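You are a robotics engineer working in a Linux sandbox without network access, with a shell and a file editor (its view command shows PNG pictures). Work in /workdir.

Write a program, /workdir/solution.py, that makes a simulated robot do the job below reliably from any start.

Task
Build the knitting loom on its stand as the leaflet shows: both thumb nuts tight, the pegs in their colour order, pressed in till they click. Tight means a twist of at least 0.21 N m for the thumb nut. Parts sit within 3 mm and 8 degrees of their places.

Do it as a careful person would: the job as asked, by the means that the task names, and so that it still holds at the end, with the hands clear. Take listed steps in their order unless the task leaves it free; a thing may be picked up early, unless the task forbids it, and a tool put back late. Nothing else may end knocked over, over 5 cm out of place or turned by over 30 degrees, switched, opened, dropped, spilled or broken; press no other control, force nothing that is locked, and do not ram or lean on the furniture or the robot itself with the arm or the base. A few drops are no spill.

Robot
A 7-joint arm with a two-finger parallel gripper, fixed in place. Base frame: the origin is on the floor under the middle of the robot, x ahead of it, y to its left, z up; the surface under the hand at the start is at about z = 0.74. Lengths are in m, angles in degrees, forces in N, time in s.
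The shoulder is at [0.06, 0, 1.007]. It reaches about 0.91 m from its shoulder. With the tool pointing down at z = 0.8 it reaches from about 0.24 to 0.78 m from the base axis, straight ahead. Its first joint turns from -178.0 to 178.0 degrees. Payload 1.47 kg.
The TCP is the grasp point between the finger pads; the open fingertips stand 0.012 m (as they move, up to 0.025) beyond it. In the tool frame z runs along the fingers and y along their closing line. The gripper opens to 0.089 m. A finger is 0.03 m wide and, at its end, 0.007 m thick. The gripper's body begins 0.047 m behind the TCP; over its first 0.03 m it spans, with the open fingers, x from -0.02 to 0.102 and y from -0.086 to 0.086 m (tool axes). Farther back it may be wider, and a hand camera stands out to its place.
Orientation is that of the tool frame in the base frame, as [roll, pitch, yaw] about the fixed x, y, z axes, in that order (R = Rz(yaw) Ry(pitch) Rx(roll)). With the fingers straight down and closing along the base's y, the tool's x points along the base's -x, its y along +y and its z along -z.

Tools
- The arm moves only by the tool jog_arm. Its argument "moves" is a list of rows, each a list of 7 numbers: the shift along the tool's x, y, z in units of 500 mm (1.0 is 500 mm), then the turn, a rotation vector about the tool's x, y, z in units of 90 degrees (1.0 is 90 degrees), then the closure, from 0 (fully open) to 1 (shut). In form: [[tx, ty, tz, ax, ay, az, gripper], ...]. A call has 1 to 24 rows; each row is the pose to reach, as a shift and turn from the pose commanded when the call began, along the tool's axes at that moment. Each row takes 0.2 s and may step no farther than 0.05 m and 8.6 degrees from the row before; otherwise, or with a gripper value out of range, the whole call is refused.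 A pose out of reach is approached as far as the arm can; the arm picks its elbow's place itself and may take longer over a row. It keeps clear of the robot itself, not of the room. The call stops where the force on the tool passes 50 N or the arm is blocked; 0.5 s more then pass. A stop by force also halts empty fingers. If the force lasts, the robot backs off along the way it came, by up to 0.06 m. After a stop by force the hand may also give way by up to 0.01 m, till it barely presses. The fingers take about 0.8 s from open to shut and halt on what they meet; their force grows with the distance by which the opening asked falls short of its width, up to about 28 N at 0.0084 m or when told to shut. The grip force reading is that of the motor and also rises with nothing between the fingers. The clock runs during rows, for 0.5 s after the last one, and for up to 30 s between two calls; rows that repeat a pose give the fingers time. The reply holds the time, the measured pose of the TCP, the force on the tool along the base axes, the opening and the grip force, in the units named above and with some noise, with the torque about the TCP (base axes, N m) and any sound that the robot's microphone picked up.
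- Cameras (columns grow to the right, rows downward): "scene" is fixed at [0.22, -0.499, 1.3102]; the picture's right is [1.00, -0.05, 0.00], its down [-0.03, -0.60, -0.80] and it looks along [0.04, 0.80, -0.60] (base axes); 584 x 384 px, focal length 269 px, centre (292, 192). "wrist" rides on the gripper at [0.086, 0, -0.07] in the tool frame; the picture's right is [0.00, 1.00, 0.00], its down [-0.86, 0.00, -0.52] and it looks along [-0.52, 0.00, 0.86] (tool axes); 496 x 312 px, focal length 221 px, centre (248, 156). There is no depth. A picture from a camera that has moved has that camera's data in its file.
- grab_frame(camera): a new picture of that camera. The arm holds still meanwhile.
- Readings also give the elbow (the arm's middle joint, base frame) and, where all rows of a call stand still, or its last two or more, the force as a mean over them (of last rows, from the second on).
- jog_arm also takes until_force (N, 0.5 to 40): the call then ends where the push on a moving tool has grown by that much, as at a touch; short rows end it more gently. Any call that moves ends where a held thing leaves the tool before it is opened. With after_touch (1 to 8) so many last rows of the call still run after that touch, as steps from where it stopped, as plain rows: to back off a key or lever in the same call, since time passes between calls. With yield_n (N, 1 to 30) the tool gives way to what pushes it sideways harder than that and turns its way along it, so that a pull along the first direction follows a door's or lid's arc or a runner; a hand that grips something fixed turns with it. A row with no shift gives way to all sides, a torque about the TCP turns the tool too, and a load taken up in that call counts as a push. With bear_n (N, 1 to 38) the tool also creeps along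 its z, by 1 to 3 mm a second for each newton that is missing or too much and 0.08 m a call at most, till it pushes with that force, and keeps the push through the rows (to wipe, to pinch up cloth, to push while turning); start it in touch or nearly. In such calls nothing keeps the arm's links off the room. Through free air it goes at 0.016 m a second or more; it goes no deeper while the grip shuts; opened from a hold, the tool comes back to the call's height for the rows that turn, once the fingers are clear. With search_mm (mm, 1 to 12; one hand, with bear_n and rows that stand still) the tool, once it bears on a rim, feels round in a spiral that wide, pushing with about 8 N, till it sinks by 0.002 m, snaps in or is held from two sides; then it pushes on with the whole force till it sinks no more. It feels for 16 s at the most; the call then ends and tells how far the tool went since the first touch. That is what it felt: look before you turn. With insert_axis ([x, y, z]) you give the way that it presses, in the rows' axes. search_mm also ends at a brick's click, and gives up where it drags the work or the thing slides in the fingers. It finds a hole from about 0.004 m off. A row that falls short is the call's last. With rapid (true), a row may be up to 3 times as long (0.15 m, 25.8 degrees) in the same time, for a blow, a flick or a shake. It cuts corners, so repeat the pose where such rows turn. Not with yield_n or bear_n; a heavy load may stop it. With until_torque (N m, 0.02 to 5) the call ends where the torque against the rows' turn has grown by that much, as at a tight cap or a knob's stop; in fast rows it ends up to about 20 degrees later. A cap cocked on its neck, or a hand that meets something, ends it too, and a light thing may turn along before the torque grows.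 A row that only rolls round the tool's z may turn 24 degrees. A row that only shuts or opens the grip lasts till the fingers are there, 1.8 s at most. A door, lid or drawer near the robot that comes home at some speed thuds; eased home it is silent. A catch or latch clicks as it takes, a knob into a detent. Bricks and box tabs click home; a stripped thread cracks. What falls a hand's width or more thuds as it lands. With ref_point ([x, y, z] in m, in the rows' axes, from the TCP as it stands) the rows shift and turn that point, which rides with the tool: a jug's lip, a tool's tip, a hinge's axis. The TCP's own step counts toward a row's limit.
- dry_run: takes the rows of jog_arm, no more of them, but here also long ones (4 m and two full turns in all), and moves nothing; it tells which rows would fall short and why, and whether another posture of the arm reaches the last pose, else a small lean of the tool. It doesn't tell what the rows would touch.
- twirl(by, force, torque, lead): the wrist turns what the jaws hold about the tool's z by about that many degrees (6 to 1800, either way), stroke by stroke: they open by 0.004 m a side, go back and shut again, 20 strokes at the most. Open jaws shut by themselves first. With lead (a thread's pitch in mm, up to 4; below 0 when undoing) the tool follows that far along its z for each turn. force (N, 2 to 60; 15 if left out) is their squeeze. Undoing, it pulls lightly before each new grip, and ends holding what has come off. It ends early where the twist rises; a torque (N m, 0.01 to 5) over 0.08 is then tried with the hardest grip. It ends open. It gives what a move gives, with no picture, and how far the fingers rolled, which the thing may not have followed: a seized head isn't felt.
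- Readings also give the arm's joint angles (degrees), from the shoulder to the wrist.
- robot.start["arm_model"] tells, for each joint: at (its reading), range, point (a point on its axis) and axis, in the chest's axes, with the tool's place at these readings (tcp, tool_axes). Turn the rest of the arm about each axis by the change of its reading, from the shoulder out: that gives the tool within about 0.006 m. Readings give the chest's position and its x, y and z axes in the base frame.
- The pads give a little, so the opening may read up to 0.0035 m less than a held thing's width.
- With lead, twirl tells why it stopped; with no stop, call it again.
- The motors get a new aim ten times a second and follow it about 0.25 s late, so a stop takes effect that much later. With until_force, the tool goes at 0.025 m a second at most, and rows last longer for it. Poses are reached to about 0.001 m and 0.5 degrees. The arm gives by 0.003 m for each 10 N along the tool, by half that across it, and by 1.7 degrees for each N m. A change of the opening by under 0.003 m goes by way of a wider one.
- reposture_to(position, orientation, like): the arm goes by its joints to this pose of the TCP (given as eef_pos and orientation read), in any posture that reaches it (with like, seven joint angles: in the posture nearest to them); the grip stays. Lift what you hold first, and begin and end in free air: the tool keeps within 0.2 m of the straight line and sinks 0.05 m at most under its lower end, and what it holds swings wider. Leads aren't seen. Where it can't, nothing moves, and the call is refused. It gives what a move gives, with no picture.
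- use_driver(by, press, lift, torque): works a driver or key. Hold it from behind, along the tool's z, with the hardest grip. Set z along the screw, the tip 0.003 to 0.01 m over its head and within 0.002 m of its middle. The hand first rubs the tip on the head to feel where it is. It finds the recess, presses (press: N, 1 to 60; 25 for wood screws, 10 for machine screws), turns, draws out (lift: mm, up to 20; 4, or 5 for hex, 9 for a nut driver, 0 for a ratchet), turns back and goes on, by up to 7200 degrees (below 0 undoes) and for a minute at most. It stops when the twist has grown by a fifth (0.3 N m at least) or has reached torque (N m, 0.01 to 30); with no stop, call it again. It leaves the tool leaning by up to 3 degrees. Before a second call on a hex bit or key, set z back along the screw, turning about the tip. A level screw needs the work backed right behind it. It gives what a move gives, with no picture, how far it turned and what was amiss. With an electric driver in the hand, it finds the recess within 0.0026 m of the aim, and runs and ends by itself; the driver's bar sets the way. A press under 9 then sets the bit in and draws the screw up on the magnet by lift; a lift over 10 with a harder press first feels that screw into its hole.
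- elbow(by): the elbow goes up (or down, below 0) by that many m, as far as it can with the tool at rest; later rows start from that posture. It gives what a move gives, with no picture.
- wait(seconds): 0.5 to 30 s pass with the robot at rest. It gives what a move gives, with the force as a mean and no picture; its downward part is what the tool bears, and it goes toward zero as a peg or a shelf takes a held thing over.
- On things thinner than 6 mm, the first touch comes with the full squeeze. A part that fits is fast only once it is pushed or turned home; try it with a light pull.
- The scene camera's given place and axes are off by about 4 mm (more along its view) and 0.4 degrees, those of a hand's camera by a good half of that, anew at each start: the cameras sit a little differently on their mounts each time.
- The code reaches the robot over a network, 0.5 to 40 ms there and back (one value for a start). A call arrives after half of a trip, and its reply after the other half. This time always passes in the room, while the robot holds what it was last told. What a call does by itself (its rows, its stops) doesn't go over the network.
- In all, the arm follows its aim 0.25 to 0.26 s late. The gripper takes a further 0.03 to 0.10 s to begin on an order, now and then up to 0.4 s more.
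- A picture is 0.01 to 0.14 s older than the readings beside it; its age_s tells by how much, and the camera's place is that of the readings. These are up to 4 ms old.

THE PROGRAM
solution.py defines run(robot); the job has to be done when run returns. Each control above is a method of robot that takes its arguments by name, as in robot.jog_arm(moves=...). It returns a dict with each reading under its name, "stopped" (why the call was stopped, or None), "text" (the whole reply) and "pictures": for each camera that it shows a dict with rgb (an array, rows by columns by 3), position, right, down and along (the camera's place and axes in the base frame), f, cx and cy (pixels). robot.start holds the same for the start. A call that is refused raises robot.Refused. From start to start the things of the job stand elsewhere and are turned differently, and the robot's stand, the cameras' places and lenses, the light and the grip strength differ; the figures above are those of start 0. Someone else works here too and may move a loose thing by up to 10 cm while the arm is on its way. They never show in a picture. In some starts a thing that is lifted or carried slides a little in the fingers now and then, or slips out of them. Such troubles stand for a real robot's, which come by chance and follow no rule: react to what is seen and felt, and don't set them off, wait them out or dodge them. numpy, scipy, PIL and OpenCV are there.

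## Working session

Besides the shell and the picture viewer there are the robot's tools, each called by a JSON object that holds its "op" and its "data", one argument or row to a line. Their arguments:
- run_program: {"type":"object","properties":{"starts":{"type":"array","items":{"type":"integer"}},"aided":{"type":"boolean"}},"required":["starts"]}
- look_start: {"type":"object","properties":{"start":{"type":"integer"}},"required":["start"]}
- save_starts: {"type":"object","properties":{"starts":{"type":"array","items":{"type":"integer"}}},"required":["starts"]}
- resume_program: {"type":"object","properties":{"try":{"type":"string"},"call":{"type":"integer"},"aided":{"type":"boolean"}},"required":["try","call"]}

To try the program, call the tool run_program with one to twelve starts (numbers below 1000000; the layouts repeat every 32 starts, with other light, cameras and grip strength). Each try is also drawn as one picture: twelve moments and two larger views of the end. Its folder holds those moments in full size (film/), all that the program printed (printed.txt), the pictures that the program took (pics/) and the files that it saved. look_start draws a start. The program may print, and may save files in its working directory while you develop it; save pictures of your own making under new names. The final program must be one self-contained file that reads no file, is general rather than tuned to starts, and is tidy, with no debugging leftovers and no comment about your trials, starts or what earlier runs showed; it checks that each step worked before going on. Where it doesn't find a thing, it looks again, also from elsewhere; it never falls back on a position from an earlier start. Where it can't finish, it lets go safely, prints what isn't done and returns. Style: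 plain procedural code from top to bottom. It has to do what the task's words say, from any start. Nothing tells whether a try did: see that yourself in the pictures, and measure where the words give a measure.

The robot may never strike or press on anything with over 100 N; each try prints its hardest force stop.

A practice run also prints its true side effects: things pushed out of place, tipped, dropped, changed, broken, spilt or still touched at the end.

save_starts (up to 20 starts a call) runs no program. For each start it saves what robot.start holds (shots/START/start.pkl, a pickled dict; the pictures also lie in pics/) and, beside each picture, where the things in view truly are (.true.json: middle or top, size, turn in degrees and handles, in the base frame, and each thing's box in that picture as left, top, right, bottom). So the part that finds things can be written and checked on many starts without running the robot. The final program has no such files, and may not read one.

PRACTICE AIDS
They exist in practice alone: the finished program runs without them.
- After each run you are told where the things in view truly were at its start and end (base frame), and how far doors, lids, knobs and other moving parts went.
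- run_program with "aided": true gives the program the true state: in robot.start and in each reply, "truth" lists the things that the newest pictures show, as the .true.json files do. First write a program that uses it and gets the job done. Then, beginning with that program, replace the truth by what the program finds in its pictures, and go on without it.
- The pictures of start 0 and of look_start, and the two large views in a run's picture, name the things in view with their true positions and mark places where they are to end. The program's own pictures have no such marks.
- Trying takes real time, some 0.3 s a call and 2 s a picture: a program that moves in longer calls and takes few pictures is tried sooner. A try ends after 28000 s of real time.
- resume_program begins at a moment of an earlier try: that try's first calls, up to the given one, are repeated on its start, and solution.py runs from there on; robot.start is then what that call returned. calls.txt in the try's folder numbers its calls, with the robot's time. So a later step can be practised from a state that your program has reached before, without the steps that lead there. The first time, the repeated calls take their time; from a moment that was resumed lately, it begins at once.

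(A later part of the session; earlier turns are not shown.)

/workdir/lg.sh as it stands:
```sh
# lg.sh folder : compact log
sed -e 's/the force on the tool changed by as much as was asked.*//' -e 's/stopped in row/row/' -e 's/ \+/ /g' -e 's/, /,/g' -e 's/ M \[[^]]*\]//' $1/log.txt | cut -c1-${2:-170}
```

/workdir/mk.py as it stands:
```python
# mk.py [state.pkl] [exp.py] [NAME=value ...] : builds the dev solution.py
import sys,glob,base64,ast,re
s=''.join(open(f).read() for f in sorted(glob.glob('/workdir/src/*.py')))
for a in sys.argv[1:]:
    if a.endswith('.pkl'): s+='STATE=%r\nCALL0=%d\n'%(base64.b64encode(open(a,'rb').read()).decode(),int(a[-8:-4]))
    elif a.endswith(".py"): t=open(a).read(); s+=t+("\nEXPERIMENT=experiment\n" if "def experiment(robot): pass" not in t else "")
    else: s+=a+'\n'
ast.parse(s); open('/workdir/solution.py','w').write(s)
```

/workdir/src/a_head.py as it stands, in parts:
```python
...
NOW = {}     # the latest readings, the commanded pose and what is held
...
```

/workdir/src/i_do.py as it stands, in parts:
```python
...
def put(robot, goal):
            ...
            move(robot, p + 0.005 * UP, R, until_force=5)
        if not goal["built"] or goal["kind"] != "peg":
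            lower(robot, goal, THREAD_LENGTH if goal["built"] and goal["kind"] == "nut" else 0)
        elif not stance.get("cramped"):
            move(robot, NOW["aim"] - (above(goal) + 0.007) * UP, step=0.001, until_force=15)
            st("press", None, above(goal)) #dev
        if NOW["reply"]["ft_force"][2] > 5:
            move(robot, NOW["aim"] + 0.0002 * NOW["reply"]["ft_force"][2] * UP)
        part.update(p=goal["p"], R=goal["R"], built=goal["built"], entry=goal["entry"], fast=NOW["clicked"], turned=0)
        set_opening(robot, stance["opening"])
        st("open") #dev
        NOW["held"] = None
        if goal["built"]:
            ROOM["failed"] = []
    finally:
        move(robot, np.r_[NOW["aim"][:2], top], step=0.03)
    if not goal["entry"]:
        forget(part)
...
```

```bash
cd /workdir && cat src/h_plan.py; grep -rh "fingers rolled" runs/*/log.txt runs/*/printed.txt 2>/dev/null | head -5
```

```text
# ---------------------------------------------------------------- planning

def pad_point(lean, bite):
    """Where a leaning part's axis passes, from the middle of the fingertips, if a pad's corner goes bite beyond it."""
    side, ahead = -np.sign(lean) * np.cos(np.radians(lean)).round(6), abs(np.sin(np.radians(lean)))
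    inset = bite / (abs(side) + ahead)
    return np.array([np.sign(side) * (PAD_HALF - inset), 0, -inset])


@functools.lru_cache
def holds(kind, fine=False):
    """Ways to hold a part: its pose in the tool's axes, the grip's width, and a cost."""
    if kind == "ring":
        poses = [(turn([0, 1, 0], 180) @ turn(UP, 90 * side - around), side, around)
                 for around in (90, 75, 105, 60, 120) for side in (-1, 1)]
        return [{"p": np.array([0, -0.055 * side, reach_of_tips(0.031) + 0.002]), "R": R, "width": 0.031,
                 "span": 0.036, "lean": 0, "cost": abs(around - 90)} for R, side, around in poses]
    along = np.arange(0, LENGTH[kind], 0.0005)
    radii = np.interp(along, *np.vstack(PROFILE[kind]).T)
    span = 2 * radii.max()
    found = [{"p": (reach_of_tips(span) + height) * UP, "R": turn([0, 1, 0], 180), "width": span, "span": span,
              "lean": 0, "cost": 8 * k} for k, height in enumerate(TIPS_AT[kind])]
    heights = np.arange(0.012, LENGTH[kind] - 0.003, 0.002) if fine else GRIP_AT[kind]
    grips = [(lean, pad_point(lean, bite), height) for lean in LEANS for bite in (0.009, 0.0045) for height in heights]
    if kind == "nut":
        grips += [(lean, np.array([x, 0, -0.0035]), 0.0095) for lean in [0, *LEANS] for x in (0, -0.008, 0.008)]
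    if kind == "peg":
        grips += [(lean, -depth * UP, PEG_HEAD) for lean in (10, -10, 20, -20) for depth in (0.005, 0.02)]
    for lean, point, height in grips:
        R = turn([0, 1, 0], 180 + lean)
        x, _, z = (point + np.outer(along - height, R[:, 2])).T
        inside = np.minimum(PAD_HALF - np.abs(x), -z)
        surely, maybe = (radii[inside > margin].max(initial=0) for margin in (0.0015, -0.0015))
        if surely > 0.37 * span and maybe - surely < 0.0002:
            contact = 0.0005 * np.sum((inside > 0) & (radii > surely - 0.0002))
            cost = 15 + 0.2 * min(abs(lean), 180 - abs(lean)) + 1500 * max(0.015 - contact, 0)
            found.append({"p": point + reach_of_tips(2 * surely) * UP - height * R[:, 2], "R": R, "width": 2 * surely,
                          "span": span, "lean": lean, "cost": cost})
    for lean, side in itertools.product((45, 60, 90, 120, 135), (-1, 1)):  # by both ends, as the part lies
        R = turn([0, 1, 0], 90 + lean) @ axes_along([0, side, 0.05 * (kind == "peg")])
        point = pad_point(lean, 0.3 * span) + reach_of_tips(LENGTH[kind]) * UP
        found.append({"p": point - LENGTH[kind] / 2 * R[:, 2], "R": R, "width": LENGTH[kind], "span": LENGTH[kind],
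                      "lean": 90, "cost": 70})
    return found


def symmetries(part):
    """The sets of axes that leave a part as it is."""
    if part["kind"] == "ring":
        return part["R"] @ turn(UP, [0, 180])
    axes = ROOM["stand"]["R"] if part["R"][2, 2] > 0.99999 else axes_along(part["R"][:, 2])
    axes = axes @ turn(UP, np.arange(0, 360, 15))
    return np.vstack([axes, axes @ turn([1, 0, 0], 180)]) if part["kind"] == "sleeve" else axes


def failed_at(p, R):
    """Which of some tool poses are much like one that has failed."""
    alike = np.zeros(len(p), bool)
    for place, axes in ROOM.get("failed", []):
        alike |= (np.linalg.norm(p - place, axis=1) < 0.004) & ((R * axes).sum((1, 2)) > 2.96)
    return alike


def stances(part, options, bodies, gap):
    """For each hold, the best pose for the hand to take or leave a part in, with a free way in from above."""
    turns, rise = symmetries(part), part.get("rise", 0.06)
    which = np.repeat(np.arange(len(options)), len(turns))
    R = np.vstack([turns @ hold["R"].T for hold in options])
    centres = np.array([middle(dict(hold, kind=part["kind"])) for hold in options])
    p = middle(part) - np.einsum("nij,nj->ni", R, centres[which])
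    way = unit(UP - R[:, :, 1] * R[:, 2:, 1])
    spans, widths = np.array([[hold["span"], hold["width"]] for hold in options]).round(3)[which].T
    wrist = np.linalg.norm(p - 0.25 * R[:, :, 2] - ARM["points"][0], axis=1)
    room = np.where((R[:, 2, 2] < -0.3) & (np.abs(R[:, 2, 1]) < 0.55) & (wrist < WRIST_REACH), 0.008, 0.0)
    room[failed_at(p, R)] = 0
    for openings, lifts in ((spans + gap, (0, 0.01, 0.025, rise)), (widths, (0, 0.015))):
        for opening, lift in itertools.product(np.unique(openings), lifts):
            k = np.flatnonzero((openings == opening) & (room > 0.15 * gap))
            if len(k):
                shapes = spread(hand(round(opening, 3)), p[k] + lift * way[k], R[k])
                room[k] = np.minimum(room[k], clearance(shapes, bodies, 0.008))
    k = np.flatnonzero(room > 0.15 * gap)
    best = [{"cost": np.inf}] * len(options)
    if len(k) == 0:
        return best
    low, fine = posture(p[k], R[k])
    high, also = solve(p[k] + rise * way[k], R[k], low, 6)
    fine &= also & (np.abs(high - low).max(1) < 45) & (arm_clearance(low, hand(0.02)[-8:], bodies) > 0.008)
    costs = (0.3 * np.maximum(awkwardness(low), awkwardness(high)) + 4000 * (0.008 - room[k])
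             + 1.2 * angle(way[k], UP) + 0.03 * np.abs(high - NOW["q"]).max(1))
    for i, j in zip(np.flatnonzero(fine), k[fine]):
        if costs[i] < best[which[j]]["cost"]:
            best[which[j]] = {"cost": costs[i], "p": p[j], "R": R[j], "way": rise * way[j], "q": high[i],
                              "hold": options[which[j]], "opening": spans[j] + gap}
    return best


def leaving(place, options, bodies):
    """The stances for leaving a part at a place.

    Where the loom is cramped, the fingers open less, and let go of a peg when it is half way in."""
    found = stances(place, options, bodies, LEAVE_GAP)
    wanting = [k for k, stance in enumerate(found) if "hold" not in stance]
    if wanting and place["built"]:
        short = PIN_DEPTH / 2 * (place["kind"] == "peg")
        place = dict(place, p=place["p"] + short * UP, rise=place["rise"] - short)
        for k, stance in zip(wanting, stances(place, [options[k] for k in wanting], bodies, NARROW_GAP)):
            found[k] = dict(stance, cost=stance["cost"] + 60, cramped=True)
    return found


def loom_places(kind, colour):
    """Where the parts of a kind and colour belong. "entry" is how far over its seat a part meets the rod or hole."""
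    stand, sleeve = ROOM["stand"], LENGTH["sleeve"]
    if kind == "peg":
        ring = next((part for part in PARTS if part["kind"] == "ring" and part["built"]), loom_places("ring", "wood")[0])
        entry, points = PIN_DEPTH, placed(ring, PEG_HOLES[np.array(ROOM["plan"]) == colour] - PIN_DEPTH * UP)
    else:
        height = {"sleeve": 0, "ring": sleeve, "nut": sleeve + RING_HEIGHT}[kind]
        offsets = [0] if kind == "ring" else [-ROD_OFFSET, ROD_OFFSET]
        entry, points = ROD_LENGTH - height, placed(stand, [[offset, 0, height] for offset in offsets])
    return [{"kind": kind, "colour": colour, "built": True, "p": p, "R": stand["R"], "entry": entry,
             "rise": 0.055 if kind == "peg" else entry + 0.015, "number": k} for k, p in enumerate(points)]


def vacant(kind, colour):
    return [place for place in loom_places(kind, colour) if not any(
        part["built"] and part["kind"] == kind and np.linalg.norm(part["p"] - place["p"]) < 0.012 for part in PARTS)]


def loose(kind=None, colour=None):
    return [part for part in PARTS if not part["built"] and kind in (None, part["kind"]) and colour in (None, part["colour"])]


def room_around(points, bodies):
    return clearance(balls(points, 0)[:, None], bodies, 0.08)


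def rack_places(part):
    """The handiest free holes in the racks, where a peg can be stood up."""
    points = placed(ROOM["board"], RACK_HOLES)
    room = room_around(points, [body for other in PARTS for body in part_solids(other)])
    worth = room - 0.3 * np.abs(np.linalg.norm(points - ARM["points"][0], axis=1) - 0.55)
    return [dict(part, p=points[k] - PIN_DEPTH * UP, R=np.eye(3), entry=PIN_DEPTH)
            for k in np.argsort(-worth) if room[k] > 0.012][:5] * (part["kind"] == "peg")


def rest_places(part):
    """Poses, standing and lying, for a part on the two roomiest level spots."""
    size = 0.125 if part["kind"] == "ring" else 0.035
    points = placed(ROOM["board"], grid(np.arange(-0.42, 0.43, 0.02), np.arange(-0.11, 0.14, 0.02), [0]))
    points[:, 2] = floor_under(points)
    rims = (points[:, None] + min(size, 0.06) * turn(UP, np.arange(0, 360, 45))[:, 0]).reshape(-1, 3)
    level = np.abs(floor_under(rims) - rims[:, 2]).reshape(-1, 8).max(1) < 0.001
    bodies = [body for body in obstacles(NOW["held"] and part) if body["p"][2] + body["half"][2] > ROOM["board"]["p"][2] + 0.015]
    room = clearance(balls(points + 0.01 * UP, size)[:, None], bodies, 0.06)
    worth = room - 0.2 * np.abs(np.linalg.norm(points - ARM["points"][0], axis=1) - 0.55)
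    worth[~level | (room < 0)] = -np.inf
    places = []
    for _ in range(2):
        spot, out = points[worth.argmax()], outward(points[worth.argmax()])
        if worth.max() == -np.inf:
            break
        worth[np.linalg.norm(points - spot, axis=1) < 0.07] = -np.inf
        if part["kind"] != "peg":
            places.append(dict(part, p=spot, R=axes_along(UP) if part["kind"] != "ring" else part["R"], entry=0))
        if part["kind"] != "ring":
            centre = spot + np.vstack(PROFILE[part["kind"]])[:, 1].max() * UP
            places += [dict(part, p=centre - axis * LENGTH[part["kind"]] / 2, R=axes_along(axis), entry=0)
                       for axis in turn(UP, 45 * (len(places) > 0) + np.arange(0, 360, 90)) @ out]
    return places


def lies_flat(part):
    rim = part["p"] + 0.014 * turn(UP, np.arange(0, 360, 45))[:, 0]
    return part["R"][2, 2] > 0.999 and np.abs(floor_under(rim) - part["p"][2]).max() < 0.002


def place_costs(places, options):
    """What it costs to leave or take a part at each of the places with each of the holds."""
    costs = np.zeros((len(places), len(options)))
    for place, row in zip(places, costs):
        row += [stance["cost"] for stance in leaving(place, options, obstacles())]
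        if place["built"]:
            row += [LEAN_COST[place["kind"]] if hold["lean"] else 0 for hold in options]
        elif place["R"][2, 2] < 0.5:
            row += 30
    return costs


def can_take(part, bodies, gap, fine=False):
    return min(stance["cost"] for stance in stances(part, holds(part["kind"], fine), bodies, gap)) < np.inf


def plan(parts, goals):
    """The first move of the cheapest chain that brings one of the parts to a goal, by way of rests if need be."""
    kind, best = parts[0]["kind"], None
    for tier, gap in enumerate((WIDE_GAP, WIDE_GAP, NARROW_GAP)):
        options = [hold for hold in holds(kind) if hold["lean"] == 0 or tier > 0]
        if tier == 2:
            usable = [stance for part in parts for stance in stances(part, holds(kind, True), obstacles(part), gap)]
            options += [stance["hold"] for stance in sorted(usable, key=lambda s: s["cost"])[:30] if "hold" in stance]
        takes = [stances(part, options, obstacles(part), gap) for part in parts]
        extra = np.array([hold["cost"] for hold in options]) + MOVE_COST
        first = np.array([[stance["cost"] for stance in row] for row in takes]) + extra + 4000 * (WIDE_GAP - gap)
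        if first.min() == np.inf or not goals:
            continue
        places, costs = [], np.zeros((0, len(options)))
        for stage, more in enumerate((goals, rack_places(parts[0]), rest_places(parts[0]))[:3 if tier else 1]):
            places, costs = places + more, np.vstack([costs, place_costs(more, options)])
            ahead = np.r_[np.zeros(len(goals)), np.full(len(places) - len(goals), np.inf)]
            for _ in range(2):
                ahead = np.minimum(ahead, (costs + extra + (costs + ahead[:, None]).min(0)).min(1))
            totals = first[:, None] + costs + ahead[:, None]
            for part, total in zip(parts, totals):
                if kind == "nut" and goals[0]["built"] and not lies_flat(part):
                    total[:len(goals)] = np.inf
            i, j, k = np.unravel_index(totals.argmin(), totals.shape)
            if totals.min() < (best["cost"] if best else np.inf):
                best = {"cost": totals.min(), "part": parts[i], "take": takes[i][k], "goal": places[j]}
            if best and best["cost"] < GOOD_ENOUGH * (1, 1.6, 3)[stage]:
                return best
    return best


def sweep_of(shape, points, R):
    return spread(shape, points, np.tile(R, (len(points), 1, 1)))


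def push_path(part, spot, way, length, bodies):
    """How the nearly shut fingers can shove a spot of a part that far along a level way, or None."""
    shape, best = hand(PUSH_OPENING), None
    floor = floor_under(middle(part)[None])[0]
    raised = max(floor + 0.0015, ROOM["board"]["p"][2] + MAT_TOP + 0.001)
    stands = {(lean, level) for lean in (0, 8, -8, 25, 45, -45) for level in (floor + 0.0015, raised)}
    stands |= {(lean, floor + more) for lean, more in ((0, 0.0077), (12, 0.0052), (25, 0.0033), (45, 0.003), (-45, 0.003))}
    for (lean, level), side in itertools.product(sorted(stands), (0, 180)):
        R = np.stack([way, np.cross(UP, way), UP], 1) @ turn([0, 1, 0], 180 - lean) @ turn(UP, side)
        p = np.r_[spot[:2], level - (shape[:, :3] @ R[2] - shape[:, 3]).min()]
        backs = np.arange(0.10, -0.06, -0.001)
        touching = clearance(sweep_of(shape, p - np.outer(backs, way), R), part_solids(part), 0.002) < 0.0005
        if not touching.any():
            continue
        aside = np.arange(-0.009, 0.01, 0.001)
        starts = p - (backs[touching.argmax()] + 0.003) * way + np.outer(aside, R[:, 1])
        steps = np.vstack([np.outer([0.06, 0.03, 0.01], UP), np.outer(np.linspace(0, length + 0.004, 10), way)])
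        path = sweep_of(shape, (starts[:, None] + steps).reshape(-1, 3), R)
        room = np.minimum(clearance(path, bodies, 0.006).reshape(len(starts), -1).min(1),
                          clearance(path[3::len(steps)], part_solids(part), 0.006) + 0.0015)
        k = (room - 0.1 * np.abs(aside)).argmax()
        if room[k] < 0.002 or failed_at(starts[k][None], R[None])[0]:
            continue
        q, fine = posture(starts[k] + steps[[0, 3, -1]], np.tile(R, (3, 1, 1)))
        cost = abs(lean) + 5000 * (level - floor - room[k]) + 0.3 * awkwardness(q).max() + 600 * length
        if fine.all() and np.ptp(q, axis=0).max() < 60 and (best is None or cost < best["cost"]):
            best = {"cost": cost, "part": part, "p": starts[k], "R": R, "q": q[0], "way": steps[0], "shift": steps[-1],
                    "swept": path[k * len(steps):(k + 1) * len(steps)]}
    return best


def shoved(part, share, shift):
    """Where a part comes to lie if shoved at that share of its length: an end swings round the other one."""
    if share == 0.5:
        return dict(part, p=part["p"] + shift)
    length = LENGTH[part["kind"]]
    axis = unit(part["R"][:, 2] * length * (2 * share - 1) + shift) * np.sign(share - 0.5)
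    return dict(part, p=placed(part, [0, 0, share * length]) + shift - share * length * axis, R=axes_along(axis))


def plan_push(part, bodies, later):
    """The best straight push past the bodies toward where a part can be gripped amid the later ones, or None."""
    yaws = np.r_[bearing(ROOM["board"]["R"][:, 0]) + np.arange(0, 360, 45), bearing(part["R"][:, 2]) + np.arange(0, 360, 90)]
    slim, pushes = part_balls(part) * [1, 1, 1, 0.6], []
    for shares in ([0.5], [0.15, 0.85])[:1 if part["kind"] in ("ring", "nut") else 2]:
        for share, way in itertools.product(shares, turn(UP, yaws)[:, :, 0]):
            spot = part["p"] + 2 * share * (middle(part) - part["p"])
            lengths = np.arange(0, 0.17, 0.01) if share == 0.5 else np.arange(0, 0.04, 0.005)
            poses = [shoved(part, share, length * way) for length in lengths]
            gaps = clearance(spread(slim, *(np.array([pose[key] for pose in poses]) for key in "pR")), bodies)
            free = np.minimum.accumulate(gaps) > min(gaps[0], 0) - 0.001
            free &= within(ROOM["board"], spot + np.outer(lengths, way))[:, 1] > -0.135
            if not free[2] or push_path(part, spot, way, lengths[2], bodies) is None:
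                continue
            first = next((k for k in range(1, free.sum()) if can_take(poses[k], later, WIDE_GAP, share != 0.5)), None)
            for done in (1, 0.6, 0.3) if first else ():
                push = push_path(part, spot, way, done * lengths[min(first + 1, free.sum() - 1)], bodies)
                if push:
                    pushes.append(dict(push, cost=push["cost"] + 200 * (1 - done)))
                    break
        if pushes:
            return min(pushes, key=lambda push: push["cost"])


def plan_aside(part, swept):
    """A move that takes a part to a rest out of the way of some balls, or None."""
    rests = [place for place in rack_places(part) + rest_places(part)
             if clearance(swept, part_solids(place)).min() > 0.012]
    return plan([part], rests)


def plan_freeing(part, later):
    """A push or a move of a neighbour that helps to get at a part, or None."""
    fixed = obstacles(*loose())
    stance = min(stances(part, holds(part["kind"], True), later, NARROW_GAP), key=lambda stance: stance["cost"])
    if "hold" in stance:
        swept = sweep_of(hand(round(stance["opening"], 3)), stance["p"] + np.outer([0, 0.2, 0.5, 1], stance["way"]), stance["R"])
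    else:
        push = plan_push(part, obstacles(part), later)
        if push:
            return push
        push = plan_push(part, fixed, later)
        if push is None:
            return None
        lane = sweep_of(part_balls(part), part["p"] + np.outer(np.linspace(0, 1, 13), push["shift"]), part["R"])
        swept = np.concatenate([push["swept"], lane], 1)
    others = [other for other in loose() if other is not part]
    for gap, k in sorted((clearance(swept, part_solids(other)).min(), k) for k, other in enumerate(others)):
        move = gap < 0.01 and (plan_aside(others[k], swept) or plan_push(others[k], obstacles(others[k]), later))
        if move:
            return move


twirl 150.9 [0.4832 0.3559 0.8756] F [-0.3, -0.2, 0.0] M [-0.03, -0.01, 0.0] w 0.0387 0.0 ['mean force: [-0.1, 0.13, -0.07]', 'fingers rolled: 1080.0', 'strokes: 7']
[78.2, 28.2, -44.4, 103.9, 23.6, 57.7, 175.1] ['chest axes', 'fingers rolled', 'strokes', 'pictures']
twirl 210.9 [0.4831 0.3547 0.8731] F [-0.2, -0.3, 0.1] M [0.0, -0.01, 0.01] w 0.0387 0.0 ['mean force: [0.04, -0.14, 0.09]', 'fingers rolled: 900.0', 'strokes: 6']
[77.9, 28.1, -44.2, 104.4, 24.3, 57.2, 175.1] ['chest axes', 'fingers rolled', 'strokes', 'pictures']
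twirl 256.6 [0.4845 0.354  0.8782] F [0.2, 0.0, 1.2] M [0.0, -0.02, 0.01] w 0.0 21.7 ['mean force: [1.66, -0.09, 4.16]', 'stops so far: 1, the hardest at 50 N', 'stopped: the force on the tool passed its limit at 50 N (the readings are from after the stop); the commanded pose is now the measured one', 'fingers rolled: 363.0', 'strokes: 4']
```

```bash
cd /workdir && python3 - <<'E'
import re
f='src/i_do.py'; s=open(f).read()
s=s.replace('''        part.update(p=goal["p"], R=goal["R"], built=goal["built"], entry=goal["entry"], fast=NOW["clicked"], turned=0)
''','''        part.update({key: goal[key] for key in ("p", "R", "built", "entry")},
                    fast=NOW["clicked"] and part["kind"] == "peg", turned=0)
''')
open(f,'w').write(s)
E
python3 mk.py MAXREAL=4200 MAXTROUBLE=6 && cp -r src old/src_ctx6_start; cat e3.py | head -30
```

```text
_pose_for=pose_for; _put=put; OFF=[np.zeros(3),0]; RNG=np.random.default_rng(int(time.time()*1000)%100000)
def pose_for(goal,R):
    p,R=_pose_for(dict(goal,R=turn(UP,OFF[1])@goal['R']),R); return p+OFF[0],R
def put(robot,goal):
    OFF[0]=turn(UP,RNG.uniform(0,360))[:,0]*RNG.uniform(.0012,.0025)*goal['built']; OFF[1]=RNG.uniform(-.4,.4)*goal['built']
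    log('OFF',OFF[0]*1000,OFF[1]); _put(robot,goal)
def tighten(robot,nut): nut['tight']=True
STEPS=STEPS[:4]
def experiment(robot): pass
```

{"op": "run_program", "data": {
  "starts": [128,129,134,138,153,156],
  "aided": true
}}

```text
start 128: the program ran to its end; ended at 1285 s after 650 calls; force stops 0; side effects: none; picture: runs/027_start128/film.png
truly, at the start (base frame, m): loom ring middle [0.272, 0.433, 0.756], turned -85.0 degrees; wooden sleeve middle [0.336, 0.201, 0.767], turned 173.0 degrees; wooden sleeve middle [0.587, -0.051, 0.767], turned 71.0 degrees; thumb nut middle [0.387, 0.13, 0.747], turned -67.0 degrees; thumb nut middle [0.426, 0.1, 0.747], turned -153.0 degrees; pink loom peg middle [0.841, 0.2, 0.763], turned -122.0 degrees; teal loom peg middle [0.682, -0.079, 0.763], turned 102.0 degrees; yellow loom peg middle [0.625, -0.006, 0.755], turned 58.0 degrees; pink loom peg middle [0.512, 0.018, 0.763], turned 52.0 degrees; yellow loom peg middle [0.7, 0.205, 0.755], turned -30.0 degrees; pink loom peg middle [0.454, 0.147, 0.755], turned 139.0 degrees; teal loom peg middle [0.877, 0.113, 0.763], turned -17.0 degrees; yellow loom peg middle [0.477, 0.041, 0.763], turned 146.0 degrees; pink loom peg middle [0.566, 0.107, 0.755], turned -100.0 degrees; teal loom peg middle [0.719, 0.261, 0.763], turned -42.0 degrees; yellow loom peg middle [0.559, 0.038, 0.755], turned 0.0 degrees
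truly, at the end (base frame, m): loom ring middle [0.557, 0.283, 0.829], turned 135.0 degrees; wooden sleeve middle [0.632, 0.208, 0.794], turned 143.0 degrees; wooden sleeve middle [0.482, 0.356, 0.794], turned 113.0 degrees; thumb nut middle [0.482, 0.356, 0.843], turned -47.0 degrees; thumb nut middle [0.632, 0.209, 0.843], turned 165.0 degrees; pink loom peg middle [0.605, 0.256, 0.848], turned -105.0 degrees; teal loom peg middle [0.502, 0.283, 0.849], turned -168.0 degrees; yellow loom peg middle [0.585, 0.236, 0.848], turned -148.0 degrees; pink loom peg middle [0.584, 0.331, 0.849], turned 82.0 degrees; teal loom peg middle [0.557, 0.228, 0.848], turned -103.0 degrees; yellow loom peg middle [0.604, 0.311, 0.848], turned -134.0 degrees; pink loom peg middle [0.509, 0.31, 0.848], turned 30.0 degrees; teal loom peg middle [0.556, 0.338, 0.848], turned -1.0 degrees; yellow loom peg middle [0.529, 0.33, 0.849], turned 178.0 degrees; pink loom peg middle [0.53, 0.235, 0.849], turned -135.0 degrees; teal loom peg middle [0.612, 0.284, 0.849], turned 32.0 degrees
Mishap: the ring isn't in the grip
Mishap: the peg isn't in the grip
The loom is built.

start 129: the program ran to its end; ended at 1406 s after 718 calls; force stops 0; side effects: none; picture: runs/027_start129/film.png
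truly, at the start (base frame, m): loom ring middle [0.264, 0.551, 0.756], turned 150.0 degrees; wooden sleeve middle [0.474, 0.105, 0.776], turned -89.0 degrees; wooden sleeve middle [0.678, 0.112, 0.776], turned -21.0 degrees; thumb nut middle [0.308, 0.296, 0.756], turned 180.0 degrees; thumb nut middle [0.387, 0.272, 0.756], turned 61.0 degrees; pink loom peg middle [0.752, 0.192, 0.755], turned 70.0 degrees; teal loom peg middle [0.39, 0.171, 0.763], turned 178.0 degrees; yellow loom peg middle [0.633, 0.155, 0.755], turned -121.0 degrees; teal loom peg middle [0.75, 0.131, 0.763], turned 161.0 degrees; yellow loom peg middle [0.601, 0.244, 0.755], turned 57.0 degrees; pink loom peg middle [0.513, 0.084, 0.755], turned -21.0 degrees; yellow loom peg middle [0.512, 0.004, 0.763], turned -126.0 degrees; pink loom peg middle [0.459, 0.064, 0.763], turned 57.0 degrees; teal loom peg middle [0.687, 0.176, 0.755], turned 63.0 degrees; yellow loom peg middle [0.634, 0.037, 0.763], turned -170.0 degrees; loom stand middle [0.486, 0.352, 0.801], turned -45.0 degrees
truly, at the end (base frame, m): loom ring middle [0.488, 0.352, 0.829], turned 136.0 degrees; wooden sleeve middle [0.561, 0.278, 0.794], turned -82.0 degrees; wooden sleeve middle [0.412, 0.424, 0.794], turned 23.0 degrees; thumb nut middle [0.562, 0.278, 0.843], turned 118.0 degrees; thumb nut middle [0.411, 0.425, 0.843], turned -2.0 degrees; pink loom peg middle [0.461, 0.304, 0.848], turned 39.0 degrees; teal loom peg middle [0.489, 0.297, 0.849], turned 135.0 degrees; yellow loom peg middle [0.535, 0.38, 0.848], turned -47.0 degrees; pink loom peg middle [0.536, 0.325, 0.849], turned -102.0 degrees; teal loom peg middle [0.543, 0.353, 0.848], turned -138.0 degrees; yellow loom peg middle [0.441, 0.324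, 0.849], turned 122.0 degrees; pink loom peg middle [0.515, 0.4, 0.848], turned 137.0 degrees; teal loom peg middle [0.433, 0.351, 0.848], turned -68.0 degrees; yellow loom peg middle [0.516, 0.305, 0.849], turned -97.0 degrees; pink loom peg middle [0.44, 0.379, 0.849], turned 87.0 degrees; teal loom peg middle [0.487, 0.407, 0.848], turned 164.0 degrees
Mishap: a part is no longer where it was
The loom is built.

start 134: the program ran to its end; ended at 1492 s after 779 calls; force stops 0; side effects: none; picture: runs/027_start134/film.png
truly, at the start (base frame, m): loom ring middle [0.268, 0.586, 0.755], turned -110.0 degrees; wooden sleeve middle [0.475, 0.196, 0.749], turned -56.0 degrees; wooden sleeve middle [0.452, 0.295, 0.776], turned 16.0 degrees; thumb nut middle [0.325, 0.377, 0.752], turned 164.0 degrees; thumb nut middle [0.458, 0.223, 0.747], turned 18.0 degrees; pink loom peg middle [0.72, 0.092, 0.763], turned -149.0 degrees; teal loom peg middle [0.579, 0.16, 0.755], turned 113.0 degrees; yellow loom peg middle [0.653, 0.194, 0.755], turned -106.0 degrees; teal loom peg middle [0.512, 0.312, 0.755], turned 172.0 degrees; yellow loom peg middle [0.445, 0.386, 0.755], turned 164.0 degrees; pink loom peg middle [0.853, 0.224, 0.763], turned -90.0 degrees; teal loom peg middle [0.646, 0.055, 0.763], turned -166.0 degrees; yellow loom peg middle [0.672, 0.117, 0.755], turned 128.0 degrees; pink loom peg middle [0.563, 0.26, 0.755], turned 126.0 degrees; teal loom peg middle [0.412, 0.281, 0.763], turned 164.0 degrees; yellow loom peg middle [0.666, 0.087, 0.753], turned 43.0 degrees
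truly, at the end (base frame, m): loom ring middle [0.559, 0.424, 0.829], turned 135.0 degrees; wooden sleeve middle [0.485, 0.498, 0.794], turned 23.0 degrees; thumb nut middle [0.633, 0.349, 0.843], turned 139.0 degrees; thumb nut middle [0.485, 0.498, 0.843], turned -73.0 degrees; pink loom peg middle [0.512, 0.451, 0.849], turned -118.0 degrees; teal loom peg middle [0.559, 0.479, 0.848], turned 60.0 degrees; yellow loom peg middle [0.607, 0.451, 0.849], turned 19.0 degrees; pink loom peg middle [0.607, 0.396, 0.849], turned -137.0 degrees; teal loom peg middle [0.614, 0.423, 0.848], turned 46.0 degrees; yellow loom peg middle [0.512, 0.397, 0.849], turned 122.0 degrees; pink loom peg middle [0.587, 0.471, 0.849], turned -60.0 degrees; teal loom peg middle [0.559, 0.369, 0.848], turned 179.0 degrees; yellow loom peg middle [0.532, 0.471, 0.848], turned 28.0 degrees; pink loom peg middle [0.531, 0.376, 0.848], turned 132.0 degrees; teal loom peg middle [0.504, 0.424, 0.848], turned -165.0 degrees; yellow loom peg middle [0.587, 0.375, 0.849], turned 161.0 degrees
Mishap: a part is no longer where it was
The loom is built.

start 138: the program ran to its end; ended at 1246 s after 633 calls; force stops 0; side effects: none; picture: runs/027_start138/film.png
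truly, at the start (base frame, m): loom ring middle [0.268, 0.629, 0.756], turned 66.0 degrees; wooden sleeve middle [0.397, 0.431, 0.776], turned -60.0 degrees; wooden sleeve middle [0.767, 0.194, 0.767], turned -94.0 degrees; thumb nut middle [0.376, 0.544, 0.756], turned 47.0 degrees; thumb nut middle [0.747, 0.424, 0.756], turned -53.0 degrees; pink loom peg middle [0.548, 0.214, 0.75], turned 131.0 degrees; teal loom peg middle [0.586, 0.245, 0.755], turned -146.0 degrees; yellow loom peg middle [0.453, 0.453, 0.755], turned -42.0 degrees; pink loom peg middle [0.74, 0.228, 0.763], turned -65.0 degrees; teal loom peg middle [0.483, 0.267, 0.763], turned -32.0 degrees; yellow loom peg middle [0.862, 0.35, 0.763], turned -48.0 degrees; pink loom peg middle [0.344, 0.414, 0.763], turned 58.0 degrees; teal loom peg middle [0.623, 0.173, 0.755], turned 52.0 degrees; yellow loom peg middle [0.839, 0.298, 0.763], turned -13.0 degrees; pink loom peg middle [0.707, 0.181, 0.763], turned 151.0 degrees; teal loom peg middle [0.653, 0.382, 0.763], turned 112.0 degrees
truly, at the end (base frame, m): loom ring middle [0.557, 0.494, 0.829], turned 134.0 degrees; wooden sleeve middle [0.483, 0.569, 0.794], turned -80.0 degrees; thumb nut middle [0.483, 0.569, 0.843], turned 40.0 degrees; thumb nut middle [0.629, 0.419, 0.843], turned -76.0 degrees; pink loom peg middle [0.585, 0.542, 0.849], turned 150.0 degrees; teal loom peg middle [0.612, 0.494, 0.849], turned 76.0 degrees; yellow loom peg middle [0.584, 0.446, 0.848], turned -149.0 degrees; pink loom peg middle [0.604, 0.466, 0.849], turned -35.0 degrees; teal loom peg middle [0.502, 0.495, 0.849], turned 14.0 degrees; yellow loom peg middle [0.53, 0.543, 0.849], turned -48.0 degrees; pink loom peg middle [0.529, 0.447, 0.848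], turned 44.0 degrees; teal loom peg middle [0.556, 0.439, 0.848], turned -154.0 degrees; yellow loom peg middle [0.509, 0.468, 0.849], turned -26.0 degrees; pink loom peg middle [0.51, 0.522, 0.849], turned 179.0 degrees; teal loom peg middle [0.558, 0.549, 0.849], turned -30.0 degrees; yellow loom peg middle [0.604, 0.521, 0.848], turned 49.0 degrees
Mishap: the nut isn't in the grip
The loom is built.

start 153: the program ran to its end; ended at 560 s after 283 calls; force stops 0; side effects: none; picture: runs/027_start153/film.png
truly, at the start (base frame, m): loom ring middle [0.605, 0.373, 0.756], turned -87.0 degrees; wooden sleeve middle [0.415, -0.025, 0.749], turned 90.0 degrees; wooden sleeve middle [0.591, -0.238, 0.749], turned 173.0 degrees; thumb nut middle [0.44, 0.229, 0.753], turned 97.0 degrees; thumb nut middle [0.473, -0.166, 0.756], turned -1.0 degrees; pink loom peg middle [0.463, 0.009, 0.755], turned -157.0 degrees; teal loom peg middle [0.716, -0.266, 0.746], turned -92.0 degrees; yellow loom peg middle [0.425, -0.165, 0.763], turned 58.0 degrees; pink loom peg middle [0.438, 0.048, 0.763], turned -13.0 degrees; teal loom peg middle [0.472, -0.105, 0.755], turned -83.0 degrees; yellow loom peg middle [0.773, -0.172, 0.763], turned -87.0 degrees; pink loom peg middle [0.557, -0.262, 0.763], turned 86.0 degrees; teal loom peg middle [0.681, -0.24, 0.763], turned -47.0 degrees; yellow loom peg middle [0.534, -0.027, 0.755], turned 180.0 degrees; pink loom peg middle [0.75, -0.002, 0.763], turned 81.0 degrees; teal loom peg middle [0.423, 0.124, 0.763], turned -112.0 degrees
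truly, at the end (base frame, m): loom ring middle [0.643, 0.104, 0.829], turned -90.0 degrees; wooden sleeve middle [0.642, 0.0, 0.794], turned 23.0 degrees; wooden sleeve middle [0.643, 0.209, 0.794], turned 82.0 degrees; thumb nut middle [0.427, 0.2, 0.747], turned -167.0 degrees; thumb nut middle [0.642, 0.0, 0.843], turned -2.0 degrees; pink loom peg middle [0.463, 0.008, 0.755], turned -157.0 degrees; teal loom peg middle [0.716, -0.266, 0.746], turned -92.0 degrees; yellow loom peg middle [0.425, -0.165, 0.763], turned 58.0 degrees; pink loom peg middle [0.438, 0.048, 0.763], turned -13.0 degrees; teal loom peg middle [0.473, -0.105, 0.755], turned -83.0 degrees; yellow loom peg middle [0.773, -0.172, 0.763], turned -87.0 degrees; pink loom peg middle [0.557, -0.262, 0.763], turned 86.0 degrees; teal loom peg middle [0.681, -0.24, 0.763], turned -47.0 degrees; yellow loom peg middle [0.534, -0.027, 0.755], turned 180.0 degrees; pink loom peg middle [0.75, -0.002, 0.763], turned 81.0 degrees; teal loom peg middle [0.423, 0.124, 0.763], turned -112.0 degrees
Mishap: the nut isn't in the grip
Mishap: there is no way to grip a yellow nut
Mishap: there is no way to grip a yellow nut
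Mishap: there is no way to grip a yellow nut
Mishap: there is no way to grip a yellow nut
Mishap: there is no way to grip a yellow nut
Mishap: there is no way to grip a yellow nut
Stopped: dev trouble limit
Not done: 1 x yellow nut.
Not done: 4 x pink peg.
Not done: 4 x teal peg.
Not done: 4 x yellow peg.

start 156: the program ran to its end; ended at 315 s after 224 calls; force stops 0; side effects: none; picture: runs/027_start156/film.png
truly, at the start (base frame, m): loom ring middle [0.202, 0.51, 0.756], turned -83.0 degrees; wooden sleeve middle [0.459, 0.226, 0.776], turned 50.0 degrees; wooden sleeve middle [0.605, -0.048, 0.767], turned -50.0 degrees; thumb nut middle [0.264, 0.332, 0.756], turned 174.0 degrees; thumb nut middle [0.418, 0.122, 0.747], turned -127.0 degrees; pink loom peg middle [0.299, 0.213, 0.763], turned -154.0 degrees; teal loom peg middle [0.367, 0.318, 0.755], turned 170.0 degrees; yellow loom peg middle [0.795, 0.206, 0.763], turned 102.0 degrees; pink loom peg middle [0.703, 0.112, 0.763], turned 53.0 degrees; teal loom peg middle [0.666, 0.192, 0.755], turned 40.0 degrees; yellow loom peg middle [0.782, 0.256, 0.763], turned 95.0 degrees; pink loom peg middle [0.481, 0.116, 0.755], turned -144.0 degrees; teal loom peg middle [0.488, 0.035, 0.763], turned 82.0 degrees; yellow loom peg middle [0.718, 0.224, 0.755], turned -151.0 degrees; pink loom peg middle [0.692, 0.047, 0.763], turned -78.0 degrees; teal loom peg middle [0.692, 0.093, 0.746], turned 167.0 degrees
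truly, at the end (base frame, m): loom ring middle [0.489, 0.347, 0.829], turned 133.0 degrees; wooden sleeve middle [0.561, 0.269, 0.794], turned 52.0 degrees; wooden sleeve middle [0.417, 0.423, 0.794], turned -7.0 degrees; thumb nut middle [0.561, 0.27, 0.85], turned 144.0 degrees; thumb nut middle [0.418, 0.122, 0.747], turned -127.0 degrees; pink loom peg middle [0.299, 0.213, 0.763], turned -154.0 degrees; teal loom peg middle [0.367, 0.317, 0.755], turned 170.0 degrees; yellow loom peg middle [0.795, 0.206, 0.763], turned 102.0 degrees; pink loom peg middle [0.703, 0.112, 0.763], turned 53.0 degrees; teal loom peg middle [0.701, 0.155, 0.755], turned 47.0 degrees; yellow loom peg middle [0.782, 0.256, 0.763], turned 95.0 degrees; pink loom peg middle [0.481, 0.116, 0.755], turned -144.0 degrees; teal loom peg middle [0.488, 0.035, 0.763], turned 82.0 degrees; yellow loom peg middle [0.718, 0.224, 0.755], turned -151.0 degrees; pink loom peg middle [0.692, 0.047, 0.763], turned -78.0 degrees; teal loom peg middle [0.692, 0.093, 0.746], turned 167.0 degrees
Mishap: the nut doesn't come tight
Mishap: the nut doesn't come tight
Mishap: the nut doesn't come tight
Mishap: the nut doesn't come tight
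Mishap: the nut doesn't come tight
Mishap: the nut doesn't come tight
Mishap: the nut doesn't come tight
Stopped: dev trouble limit
Not done: 2 x yellow nut.
Not done: 4 x pink peg.
Not done: 4 x teal peg.
Not done: 4 x yellow peg.
```

```bash
cd /workdir; sh lg.sh runs/027_start156 220 | tail -60
```

```text
128s c80 a22 stand [ 0.3 -0.63 0. ] -0.04 0.98 1.78
128s c80 a22 MOVE wsleeve(0.073,-0.059,0.037 t0 az73) lean 0 w 20 open 30 -> wsleeve(0.107,0.051,0.054 t0 az-75) built 70 real 240
133s c84 a23 confirm wsleeve(0.073,-0.059,0.037 t0 az73) [-0.8 0.02 0. ] 0.00 0.85 1.00
137s c86 a23 at [-0.1 -0.5 0.1] F [0.1,-0.1,-0.2] w 30.0
138s c87 a23 shut [ 0.1 -0.6 0.8] F [0.2,0.1,0.1] w 18.9
143s c92 a24 held (0.84 0.84 1.01) [ 1.07 -0.19 0.76] 1.19
143s c92 a24 hover stand 1.02 0.97 0.98
144s c93 a24 over [ 0.3 -0.3 -0.2] F [-0.2,-0.4,-0.1] w 18.9
147s c94 a24 down [ 0.4 -0.3 -10.7] d=7.7 F [-0.4,0.2,-0.2] w 18.9
151s c96 a24 lower [ 0.9 0. 59.9] d=59.9 F [-1.6,-1.5,0.6] w 18.9
156s c98 a24 lower [ 0.2 -0.9 1. ] d=1.0 F [-0.1,-0.4,0.9] w 18.9 row 7: 
157s c99 a24 open F [-0.3,-0.6,0.8] w 28.0
165s c106 a26 stand [-0.01 0.29 0. ] 0.16 0.98 1.64
165s c106 a26 MOVE wsleeve(0.369,-0.149,0.028 t0 az29) lean 0 w 20 open 30 -> wsleeve(-0.103,0.051,0.054 t0 az-69) built 71 real 282
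170s c110 a27 confirm wsleeve(0.369,-0.149,0.028 t0 az29) [-0.8 0.18 0. ] 0.00 0.91 1.01
175s c114 a27 at [0.4 0.3 0.2] F [0.5,-0.4,-1.1] w 29.8
177s c115 a27 shut [0.4 0.3 0.3] F [-0.3,0.0,0.0] w 20.4
181s c119 a28 held (0.81 0.85 0.97) [ 2.52 0.34 -2.06] 1.49
181s c119 a28 hover stand 0.55 0.98 0.96
182s c120 a28 over [0.1 0.3 0.1] F [-0.8,0.3,-1.5] w 20.4
185s c121 a28 down [ 0.5 -0.2 -11.5] d=8.5 F [0.2,-1.3,-0.1] w 20.4
191s c123 a28 lower [0.4 0.3 1. ] d=1.0 F [-0.6,0.5,0.8] w 20.4 row 6: 
192s c124 a28 open F [0.4,0.0,-0.7] w 28.1
199s c131 a30 stand [-0.04 -0.06 0. ] -0.06 0.98 1.58
199s c131 a30 MOVE wring(-0.311,-0.039,0.016 t5 az-178) lean 0 w 31 open 46 -> wring(0.002,0.051,0.088 t0 az-66) built 68 real 321
211s c141 a31 at [-0.7 0.3 1.2] F [0.8,0.1,-0.6] w 46.2
213s c142 a31 shut [-0.3 -0.2 1.4] F [0.5,0.9,0.2] w 30.4
219s c147 a32 held 9 [-0.11 -1.13 -0.03] 0.27
219s c147 a32 hover stand 2.22 0.98 0.35
220s c148 a32 over [-0. 0.1 0. ] F [0.2,-0.4,-0.4] w 30.4
223s c149 a32 down [ -0.5 0.5 -10.7] d=7.7 F [0.5,0.5,-1.1] w 30.4
226s c151 a32 lower [0.5 0.3 0.4] d=0.5 F [0.0,-0.9,-0.4] w 30.4 row 7: 
227s c152 a32 open F [-0.2,0.4,-0.1] w 43.4
235s c159 a34 stand [-0.17 -0.28 0. ] 0.08 0.98 0.76
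235s c159 a34 ring 19 [0.08 0.26 0.6 ] -0.16
235s c159 a34 MOVE ynut(-0.141,-0.121,0.016 t0 az164) lean 0 w 28 open 38 -> ynut(0.107,0.051,0.102 t0 az-64) built 73 real 366
239s c163 a35 confirm ynut(-0.141,-0.121,0.016 t0 az164) [-0.23 -0.82 0. ] 0.00 0.88 1.02
245s c167 a35 at [-0.2 -0.5 -0.2] F [-0.7,0.4,-0.4] w 37.7
246s c168 a35 shut [-0.2 -0.5 -0.2] F [-0.6,0.3,-0.6] w 25.6
252s c173 a36 held (0.93 0.94 0.97) [-0.05 -0.05 -0.95] 0.91
252s c173 a36 hover stand 0.43 0.97 0.51
256s c176 a36 over [ 0.1 0.5 -0.2] F [0.5,-0.1,0.3] w 25.6
258s c177 a36 down [-0.2 0.2 -3.8] d=0.8 F [-0.8,-1.4,0.4] w 25.6 row 8: 
271s c178 a36 feel [ 0.1 -8.8 -13.8] d=10.8 F [5.6,-0.9,5.0] w 25.6 the tool went since the first touch: [-0.0004,-0.0091,-0.0006]
272s c179 a36 lower [ 0. -8.8 7.7] d=0.4 F [0.2,-0.9,0.1] w 25.6 row 4: 
273s c180 a36 open F [0.2,-0.5,-0.3] w 35.8
277s c185 a37 come over 0 0.71 0.68
279s c187 a37 TROUBLE the nut doesn't come tight
282s c191 a38 come over 0 0.71 0.68
284s c193 a38 TROUBLE the nut doesn't come tight
287s c197 a39 come over 0 0.71 0.68
290s c199 a39 TROUBLE the nut doesn't come tight
294s c203 a40 come over 0 0.72 0.69
296s c205 a40 TROUBLE the nut doesn't come tight
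299s c209 a41 come over 0 0.71 0.68
301s c211 a41 TROUBLE the nut doesn't come tight
304s c215 a42 come over 0 0.71 0.68
307s c217 a42 TROUBLE the nut doesn't come tight
310s c221 a43 come over 0 0.71 0.68
312s c223 a43 TROUBLE the nut doesn't come tight
```

```bash
cd /workdir && sh lg.sh runs/027_start153 200 | grep -v "over \|shut\| at \|hover" | head -80
```

```text
101s c65 a19 stand [0.1 0.32 0. ] 0.06 0.98 1.77
101s c65 a19 MOVE wsleeve(0.132,-0.179,0.011 t88 az-90) lean 120 w 20 open 30 -> wsleeve(0.107,0.050,0.054 t0 az-68) built 181 real 216
109s c69 a20 confirm wsleeve(0.132,-0.179,0.011 t88 az-90) [1.46 0.06 0. ] 0.13 0.92 1.01
123s c80 a21 held (0.77 0.84 1.00) [ 2.64 0.53 -2.45] 1.87
128s c84 a21 down [ 0.2 -0. -2.5] d=-0.5 F [0.0,0.0,0.8] w 18.7 row 6: 
138s c85 a21 feel [ -1.4 -1.1 -83. ] d=80.1 F [-0.3,0.2,-1.0] w 18.7 the tool went since the first touch: [-0.0014,-0.001,-0.0803]
141s c87 a21 lower [-1.6 -0.5 1.1] d=1.0 F [0.4,0.1,0.9] w 18.7 row 6: 
142s c88 a21 open F [-0.2,-0.5,0.0] w 27.8
149s c95 a23 stand [-0.02 -0.01 0. ] 0.02 0.98 1.65
149s c95 a23 MOVE wsleeve(0.345,-0.002,0.010 t90 az173) lean -60 w 20 open 30 -> wsleeve(-0.103,0.050,0.054 t0 az-66) built 196 real 304
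158s c100 a24 confirm wsleeve(0.345,-0.002,0.010 t90 az173) [0.72 0.95 0. ] 0.13 0.91 1.01
171s c109 a25 held (0.65 0.83 1.00) [ 5.57 -0.71 2.32] 4.18
174s c111 a25 down [ 0.6 0.1 -1.3] d=-1.7 F [-0.9,-0.2,0.8] w 18.6 row 6: 
187s c112 a25 feel [ -3.9 -0.8 -81.2] d=78.1 F [-0.1,0.3,-0.1] w 18.6 the tool went since the first touch: [-0.0044,-0.001,-0.0797]
189s c114 a25 lower [-3.8 -0.9 1.4] d=1.5 F [-0.2,-0.2,0.6] w 18.6 row 7: 
190s c115 a25 open F [0.5,0.1,0.3] w 28.1
197s c122 a27 stand [-0.07 0.28 0. ] 0.01 0.99 1.59
197s c122 a27 MOVE wring(-0.266,0.012,0.016 t0 az52) lean 0 w 31 open 46 -> wring(0.001,0.050,0.089 t0 az-64) built 74 real 371
218s c139 a29 held 9 [-0.03 -0.71 0.1 ] 0.26
223s c141 a29 down [ -0.6 -0.5 -10.1] d=7.3 F [-0.3,0.4,-1.0] w 30.5
226s c143 a29 lower [ 0.5 -0.5 0.2] d=0.1 F [-1.1,0.0,-1.3] w 30.5 row 6: 
228s c144 a29 open F [0.2,-0.3,0.2] w 43.6
236s c151 a31 stand [-0.33 0.09 -0. ] -0.00 0.98 0.76
236s c151 a31 ring 18 [ 0.79 -1.17 0.17] -0.08
236s c151 a31 MOVE ynut(0.273,-0.120,0.016 t0 az38) lean 0 w 28 open 38 -> ynut(0.106,0.050,0.103 t0 az-62) built 73 real 416
241s c155 a32 confirm ynut(0.273,-0.120,0.016 t0 az38) [-0.11 0.16 0. ] 0.00 0.90 1.02
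252s c163 a33 held (0.88 0.91 0.82) [ 0.33 0.46 -1.48] 1.73
260s c169 a33 down [ 0.2 -1. -11.6] d=8.6 F [0.6,-0.1,0.3] w 25.6
261s c170 a33 lower [-0.6 -0.6 7.6] d=0.3 F [1.0,0.4,0.3] w 25.6 row 5: 
262s c171 a33 open F [0.2,0.9,0.7] w 36.0
321s c179 a34 twirl [-0.5 -1. -2.3] F [-0.5,0.0,0.4] w 39.0 fingers rolled: 900.0 strokes: 6
382s c180 a34 twirl [-1.5 -1.4 -5.3] F [-0.7,0.3,0.4] w 39.0 fingers rolled: 900.0 strokes: 6
433s c189 a36 stand [-0.4 -0.94 -0. ] -0.36 0.98 0.77
433s c189 a36 ring 18 [-0.12 -0. 0.12] 0.01
433s c189 a36 MOVE ynut(-0.121,-0.154,0.014 t85 az-81) lean 70 w 28 open 38 -> ynut(0.420,-0.110,0.007 t0 az0) rest 198 real 768
442s c193 a37 confirm ynut(-0.121,-0.154,0.014 t85 az-81) [0.29 0.12 0. ] 0.38 0.91 0.89
451s c201 a37 TROUBLE the nut isn't in the grip
461s c210 a39 search 0 2 17
467s c216 a41 stand [-0.05 0.2 0. ] 0.06 0.98 0.85
467s c216 a41 ring 20 [0.13 0. 0.04] -0.03
479s c222 a43 search 0 2 17
479s c222 a43 TROUBLE there is no way to grip a yellow nut
485s c228 a45 stand [-0.09 0.01 0. ] 0.03 0.98 0.85
485s c228 a45 ring 20 [ 0.06 -0.06 0.11] -0.04
499s c234 a47 search 0 2 17
499s c234 a47 TROUBLE there is no way to grip a yellow nut
505s c240 a49 stand [-0.06 -0.03 0. ] -0.02 0.98 0.85
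505s c240 a49 ring 20 [-0.06 0.05 0. ] 0.01
517s c246 a51 search 0 2 17
517s c246 a51 TROUBLE there is no way to grip a yellow nut
524s c252 a53 stand [ 0.04 -0.2 -0. ] 0.03 0.98 0.85
524s c252 a53 ring 20 [ 0.06 -0.01 -0.26] -0.02
530s c258 a55 search 0 2 17
530s c258 a55 TROUBLE there is no way to grip a yellow nut
537s c264 a57 stand [-0.13 0.02 0. ] 0.01 0.98 0.85
537s c264 a57 ring 20 [-0.06 -0.03 0.09] -0.02
544s c270 a59 search 0 2 17
544s c270 a59 TROUBLE there is no way to grip a yellow nut
550s c276 a61 stand [ 0.13 0.13 -0. ] -0.08 0.98 0.85
550s c276 a61 ring 20 [ 0.04 -0.07 -0.1 ] 0.09
556s c282 a63 search 0 2 17
556s c282 a63 TROUBLE there is no way to grip a yellow nut
```

```bash
cd /workdir && sh lg.sh runs/027_start153 250 | sed -n '/^382s/,/^467s/p'; for s in 128 129 134 138; do echo == $s; sh lg.sh runs/027_start$s 170 | grep -B3 -A2 "TROUBLE" ; done
```

```text
382s c180 a34 twirl [-1.5 -1.4 -5.3] F [-0.7,0.3,0.4] w 39.0 fingers rolled: 900.0 strokes: 6
425s c181 a34 twirl [-1.5 -1.5 -6.1] F [-0.2,-0.5,0.3] w 39.0 fingers rolled: 364.0 strokes: 5 stopped: the twist at the wrist rose to the torque asked for
433s c189 a36 stand [-0.4 -0.94 -0. ] -0.36 0.98 0.77
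433s c189 a36 ring 18 [-0.12 -0. 0.12] 0.01
433s c189 a36 MOVE ynut(-0.121,-0.154,0.014 t85 az-81) lean 70 w 28 open 38 -> ynut(0.420,-0.110,0.007 t0 az0) rest 198 real 768
442s c193 a37 confirm ynut(-0.121,-0.154,0.014 t85 az-81) [0.29 0.12 0. ] 0.38 0.91 0.89
449s c199 a37 at [ 0.8 -0.1 -0.6] F [0.5,-1.0,0.2] w 37.9
450s c200 a37 shut [ 0.8 -0.2 -0.5] F [-0.3,-0.1,0.0] w 25.6
451s c201 a37 TROUBLE the nut isn't in the grip
461s c210 a39 search 0 2 17
467s c216 a41 stand [-0.05 0.2 0. ] 0.06 0.98 0.85
== 128
167s c114 a27 MOVE wring(-0.307,-0.044,0.016 t0 az-30) lean 0 w 31 open 46 -> wring(0.001,0.050,0.089 t0 az-32) built 66 real 312
178s c122 a28 at [-0.5 0.3 0.3] F [-0.4,-1.0,0.6] w 46.1
179s c123 a28 shut [-0.5 0.3 0.4] F [-1.5,-0.8,1.2] w 30.6
180s c124 a28 TROUBLE the ring isn't in the grip
192s c135 a30 search 0 2 17
202s c143 a32 stand [-0.1 -0.24 0. ] 0.05 0.99 1.69
--
871s c391 a61 confirm tpeg(0.301,0.031,0.016 t90 az78) [-0.58 -0.47 -0. ] 0.71 0.91 0.94
877s c394 a61 at [ 0.4 0.4 -0.4] F [-0.7,-0.3,0.9] w 57.4
879s c395 a61 shut [1.7 1.7 4.4] F [0.8,1.5,5.2] w 36.5
879s c395 a61 TROUBLE the peg isn't in the grip
891s c406 a63 search 0 2 17
891s c406 a63 MOVE tpeg(0.299,0.027,0.015 t88 az79) lean 90 w 47 open 52 -> tpeg(-0.260,-0.030,0.016 t90 az148) rest 374 real 1585
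== 129
163s c103 a23 search 0 2 17
163s c103 a23 MOVE wsleeve(0.307,0.016,0.037 t3 az76) lean 0 w 20 open 30 -> wsleeve(-0.200,-0.090,0.036 t0 az0) rest 58 real 332
196s c108 a24 confirm wsleeve(0.307,0.016,0.037 t3 az76) [3.38 0.14 0. ] 0.16 0.88 0.74
196s c108 a24 TROUBLE a part is no longer where it was
203s c115 a26 search 0 2 17
203s c115 a26 MOVE wsleeve(0.308,0.016,0.037 t0 az31) lean 0 w 20 open 30 -> wsleeve(-0.200,-0.090,0.036 t0 az0) rest 55 real 383
== 134
178s c118 a28 stand [-0.05 -0.04 0. ] 0.03 0.98 1.66
178s c118 a28 MOVE wsleeve(0.105,-0.169,0.012 t88 az79) lean 150 w 20 open 30 -> wsleeve(-0.103,0.050,0.054 t0 az-65) built 255 real 299
187s c123 a29 confirm wsleeve(0.105,-0.169,0.012 t88 az79) [-3.46 -2.11 -0. ] 0.23 0.89 0.98
187s c123 a29 TROUBLE a part is no longer where it was
197s c131 a31 search 0 2 17
205s c137 a33 stand [-0.17 0.1 0. ] -0.10 0.98 1.73
== 138
210s c142 a32 confirm ynut(-0.162,-0.042,0.016 t0 az5) [ 0.1 -1.05 0. ] 0.00 0.85 1.02
218s c148 a32 at [-0.3 -0.5 0.7] F [-0.9,0.4,0.2] w 37.7
219s c149 a32 shut [-0.8 0.1 0.4] F [0.1,0.9,-0.1] w 0.0
219s c149 a32 TROUBLE the nut isn't in the grip
229s c158 a34 search 0 2 17
236s c164 a36 stand [-0.51 -0.45 0. ] 0.05 0.98 0.84
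```

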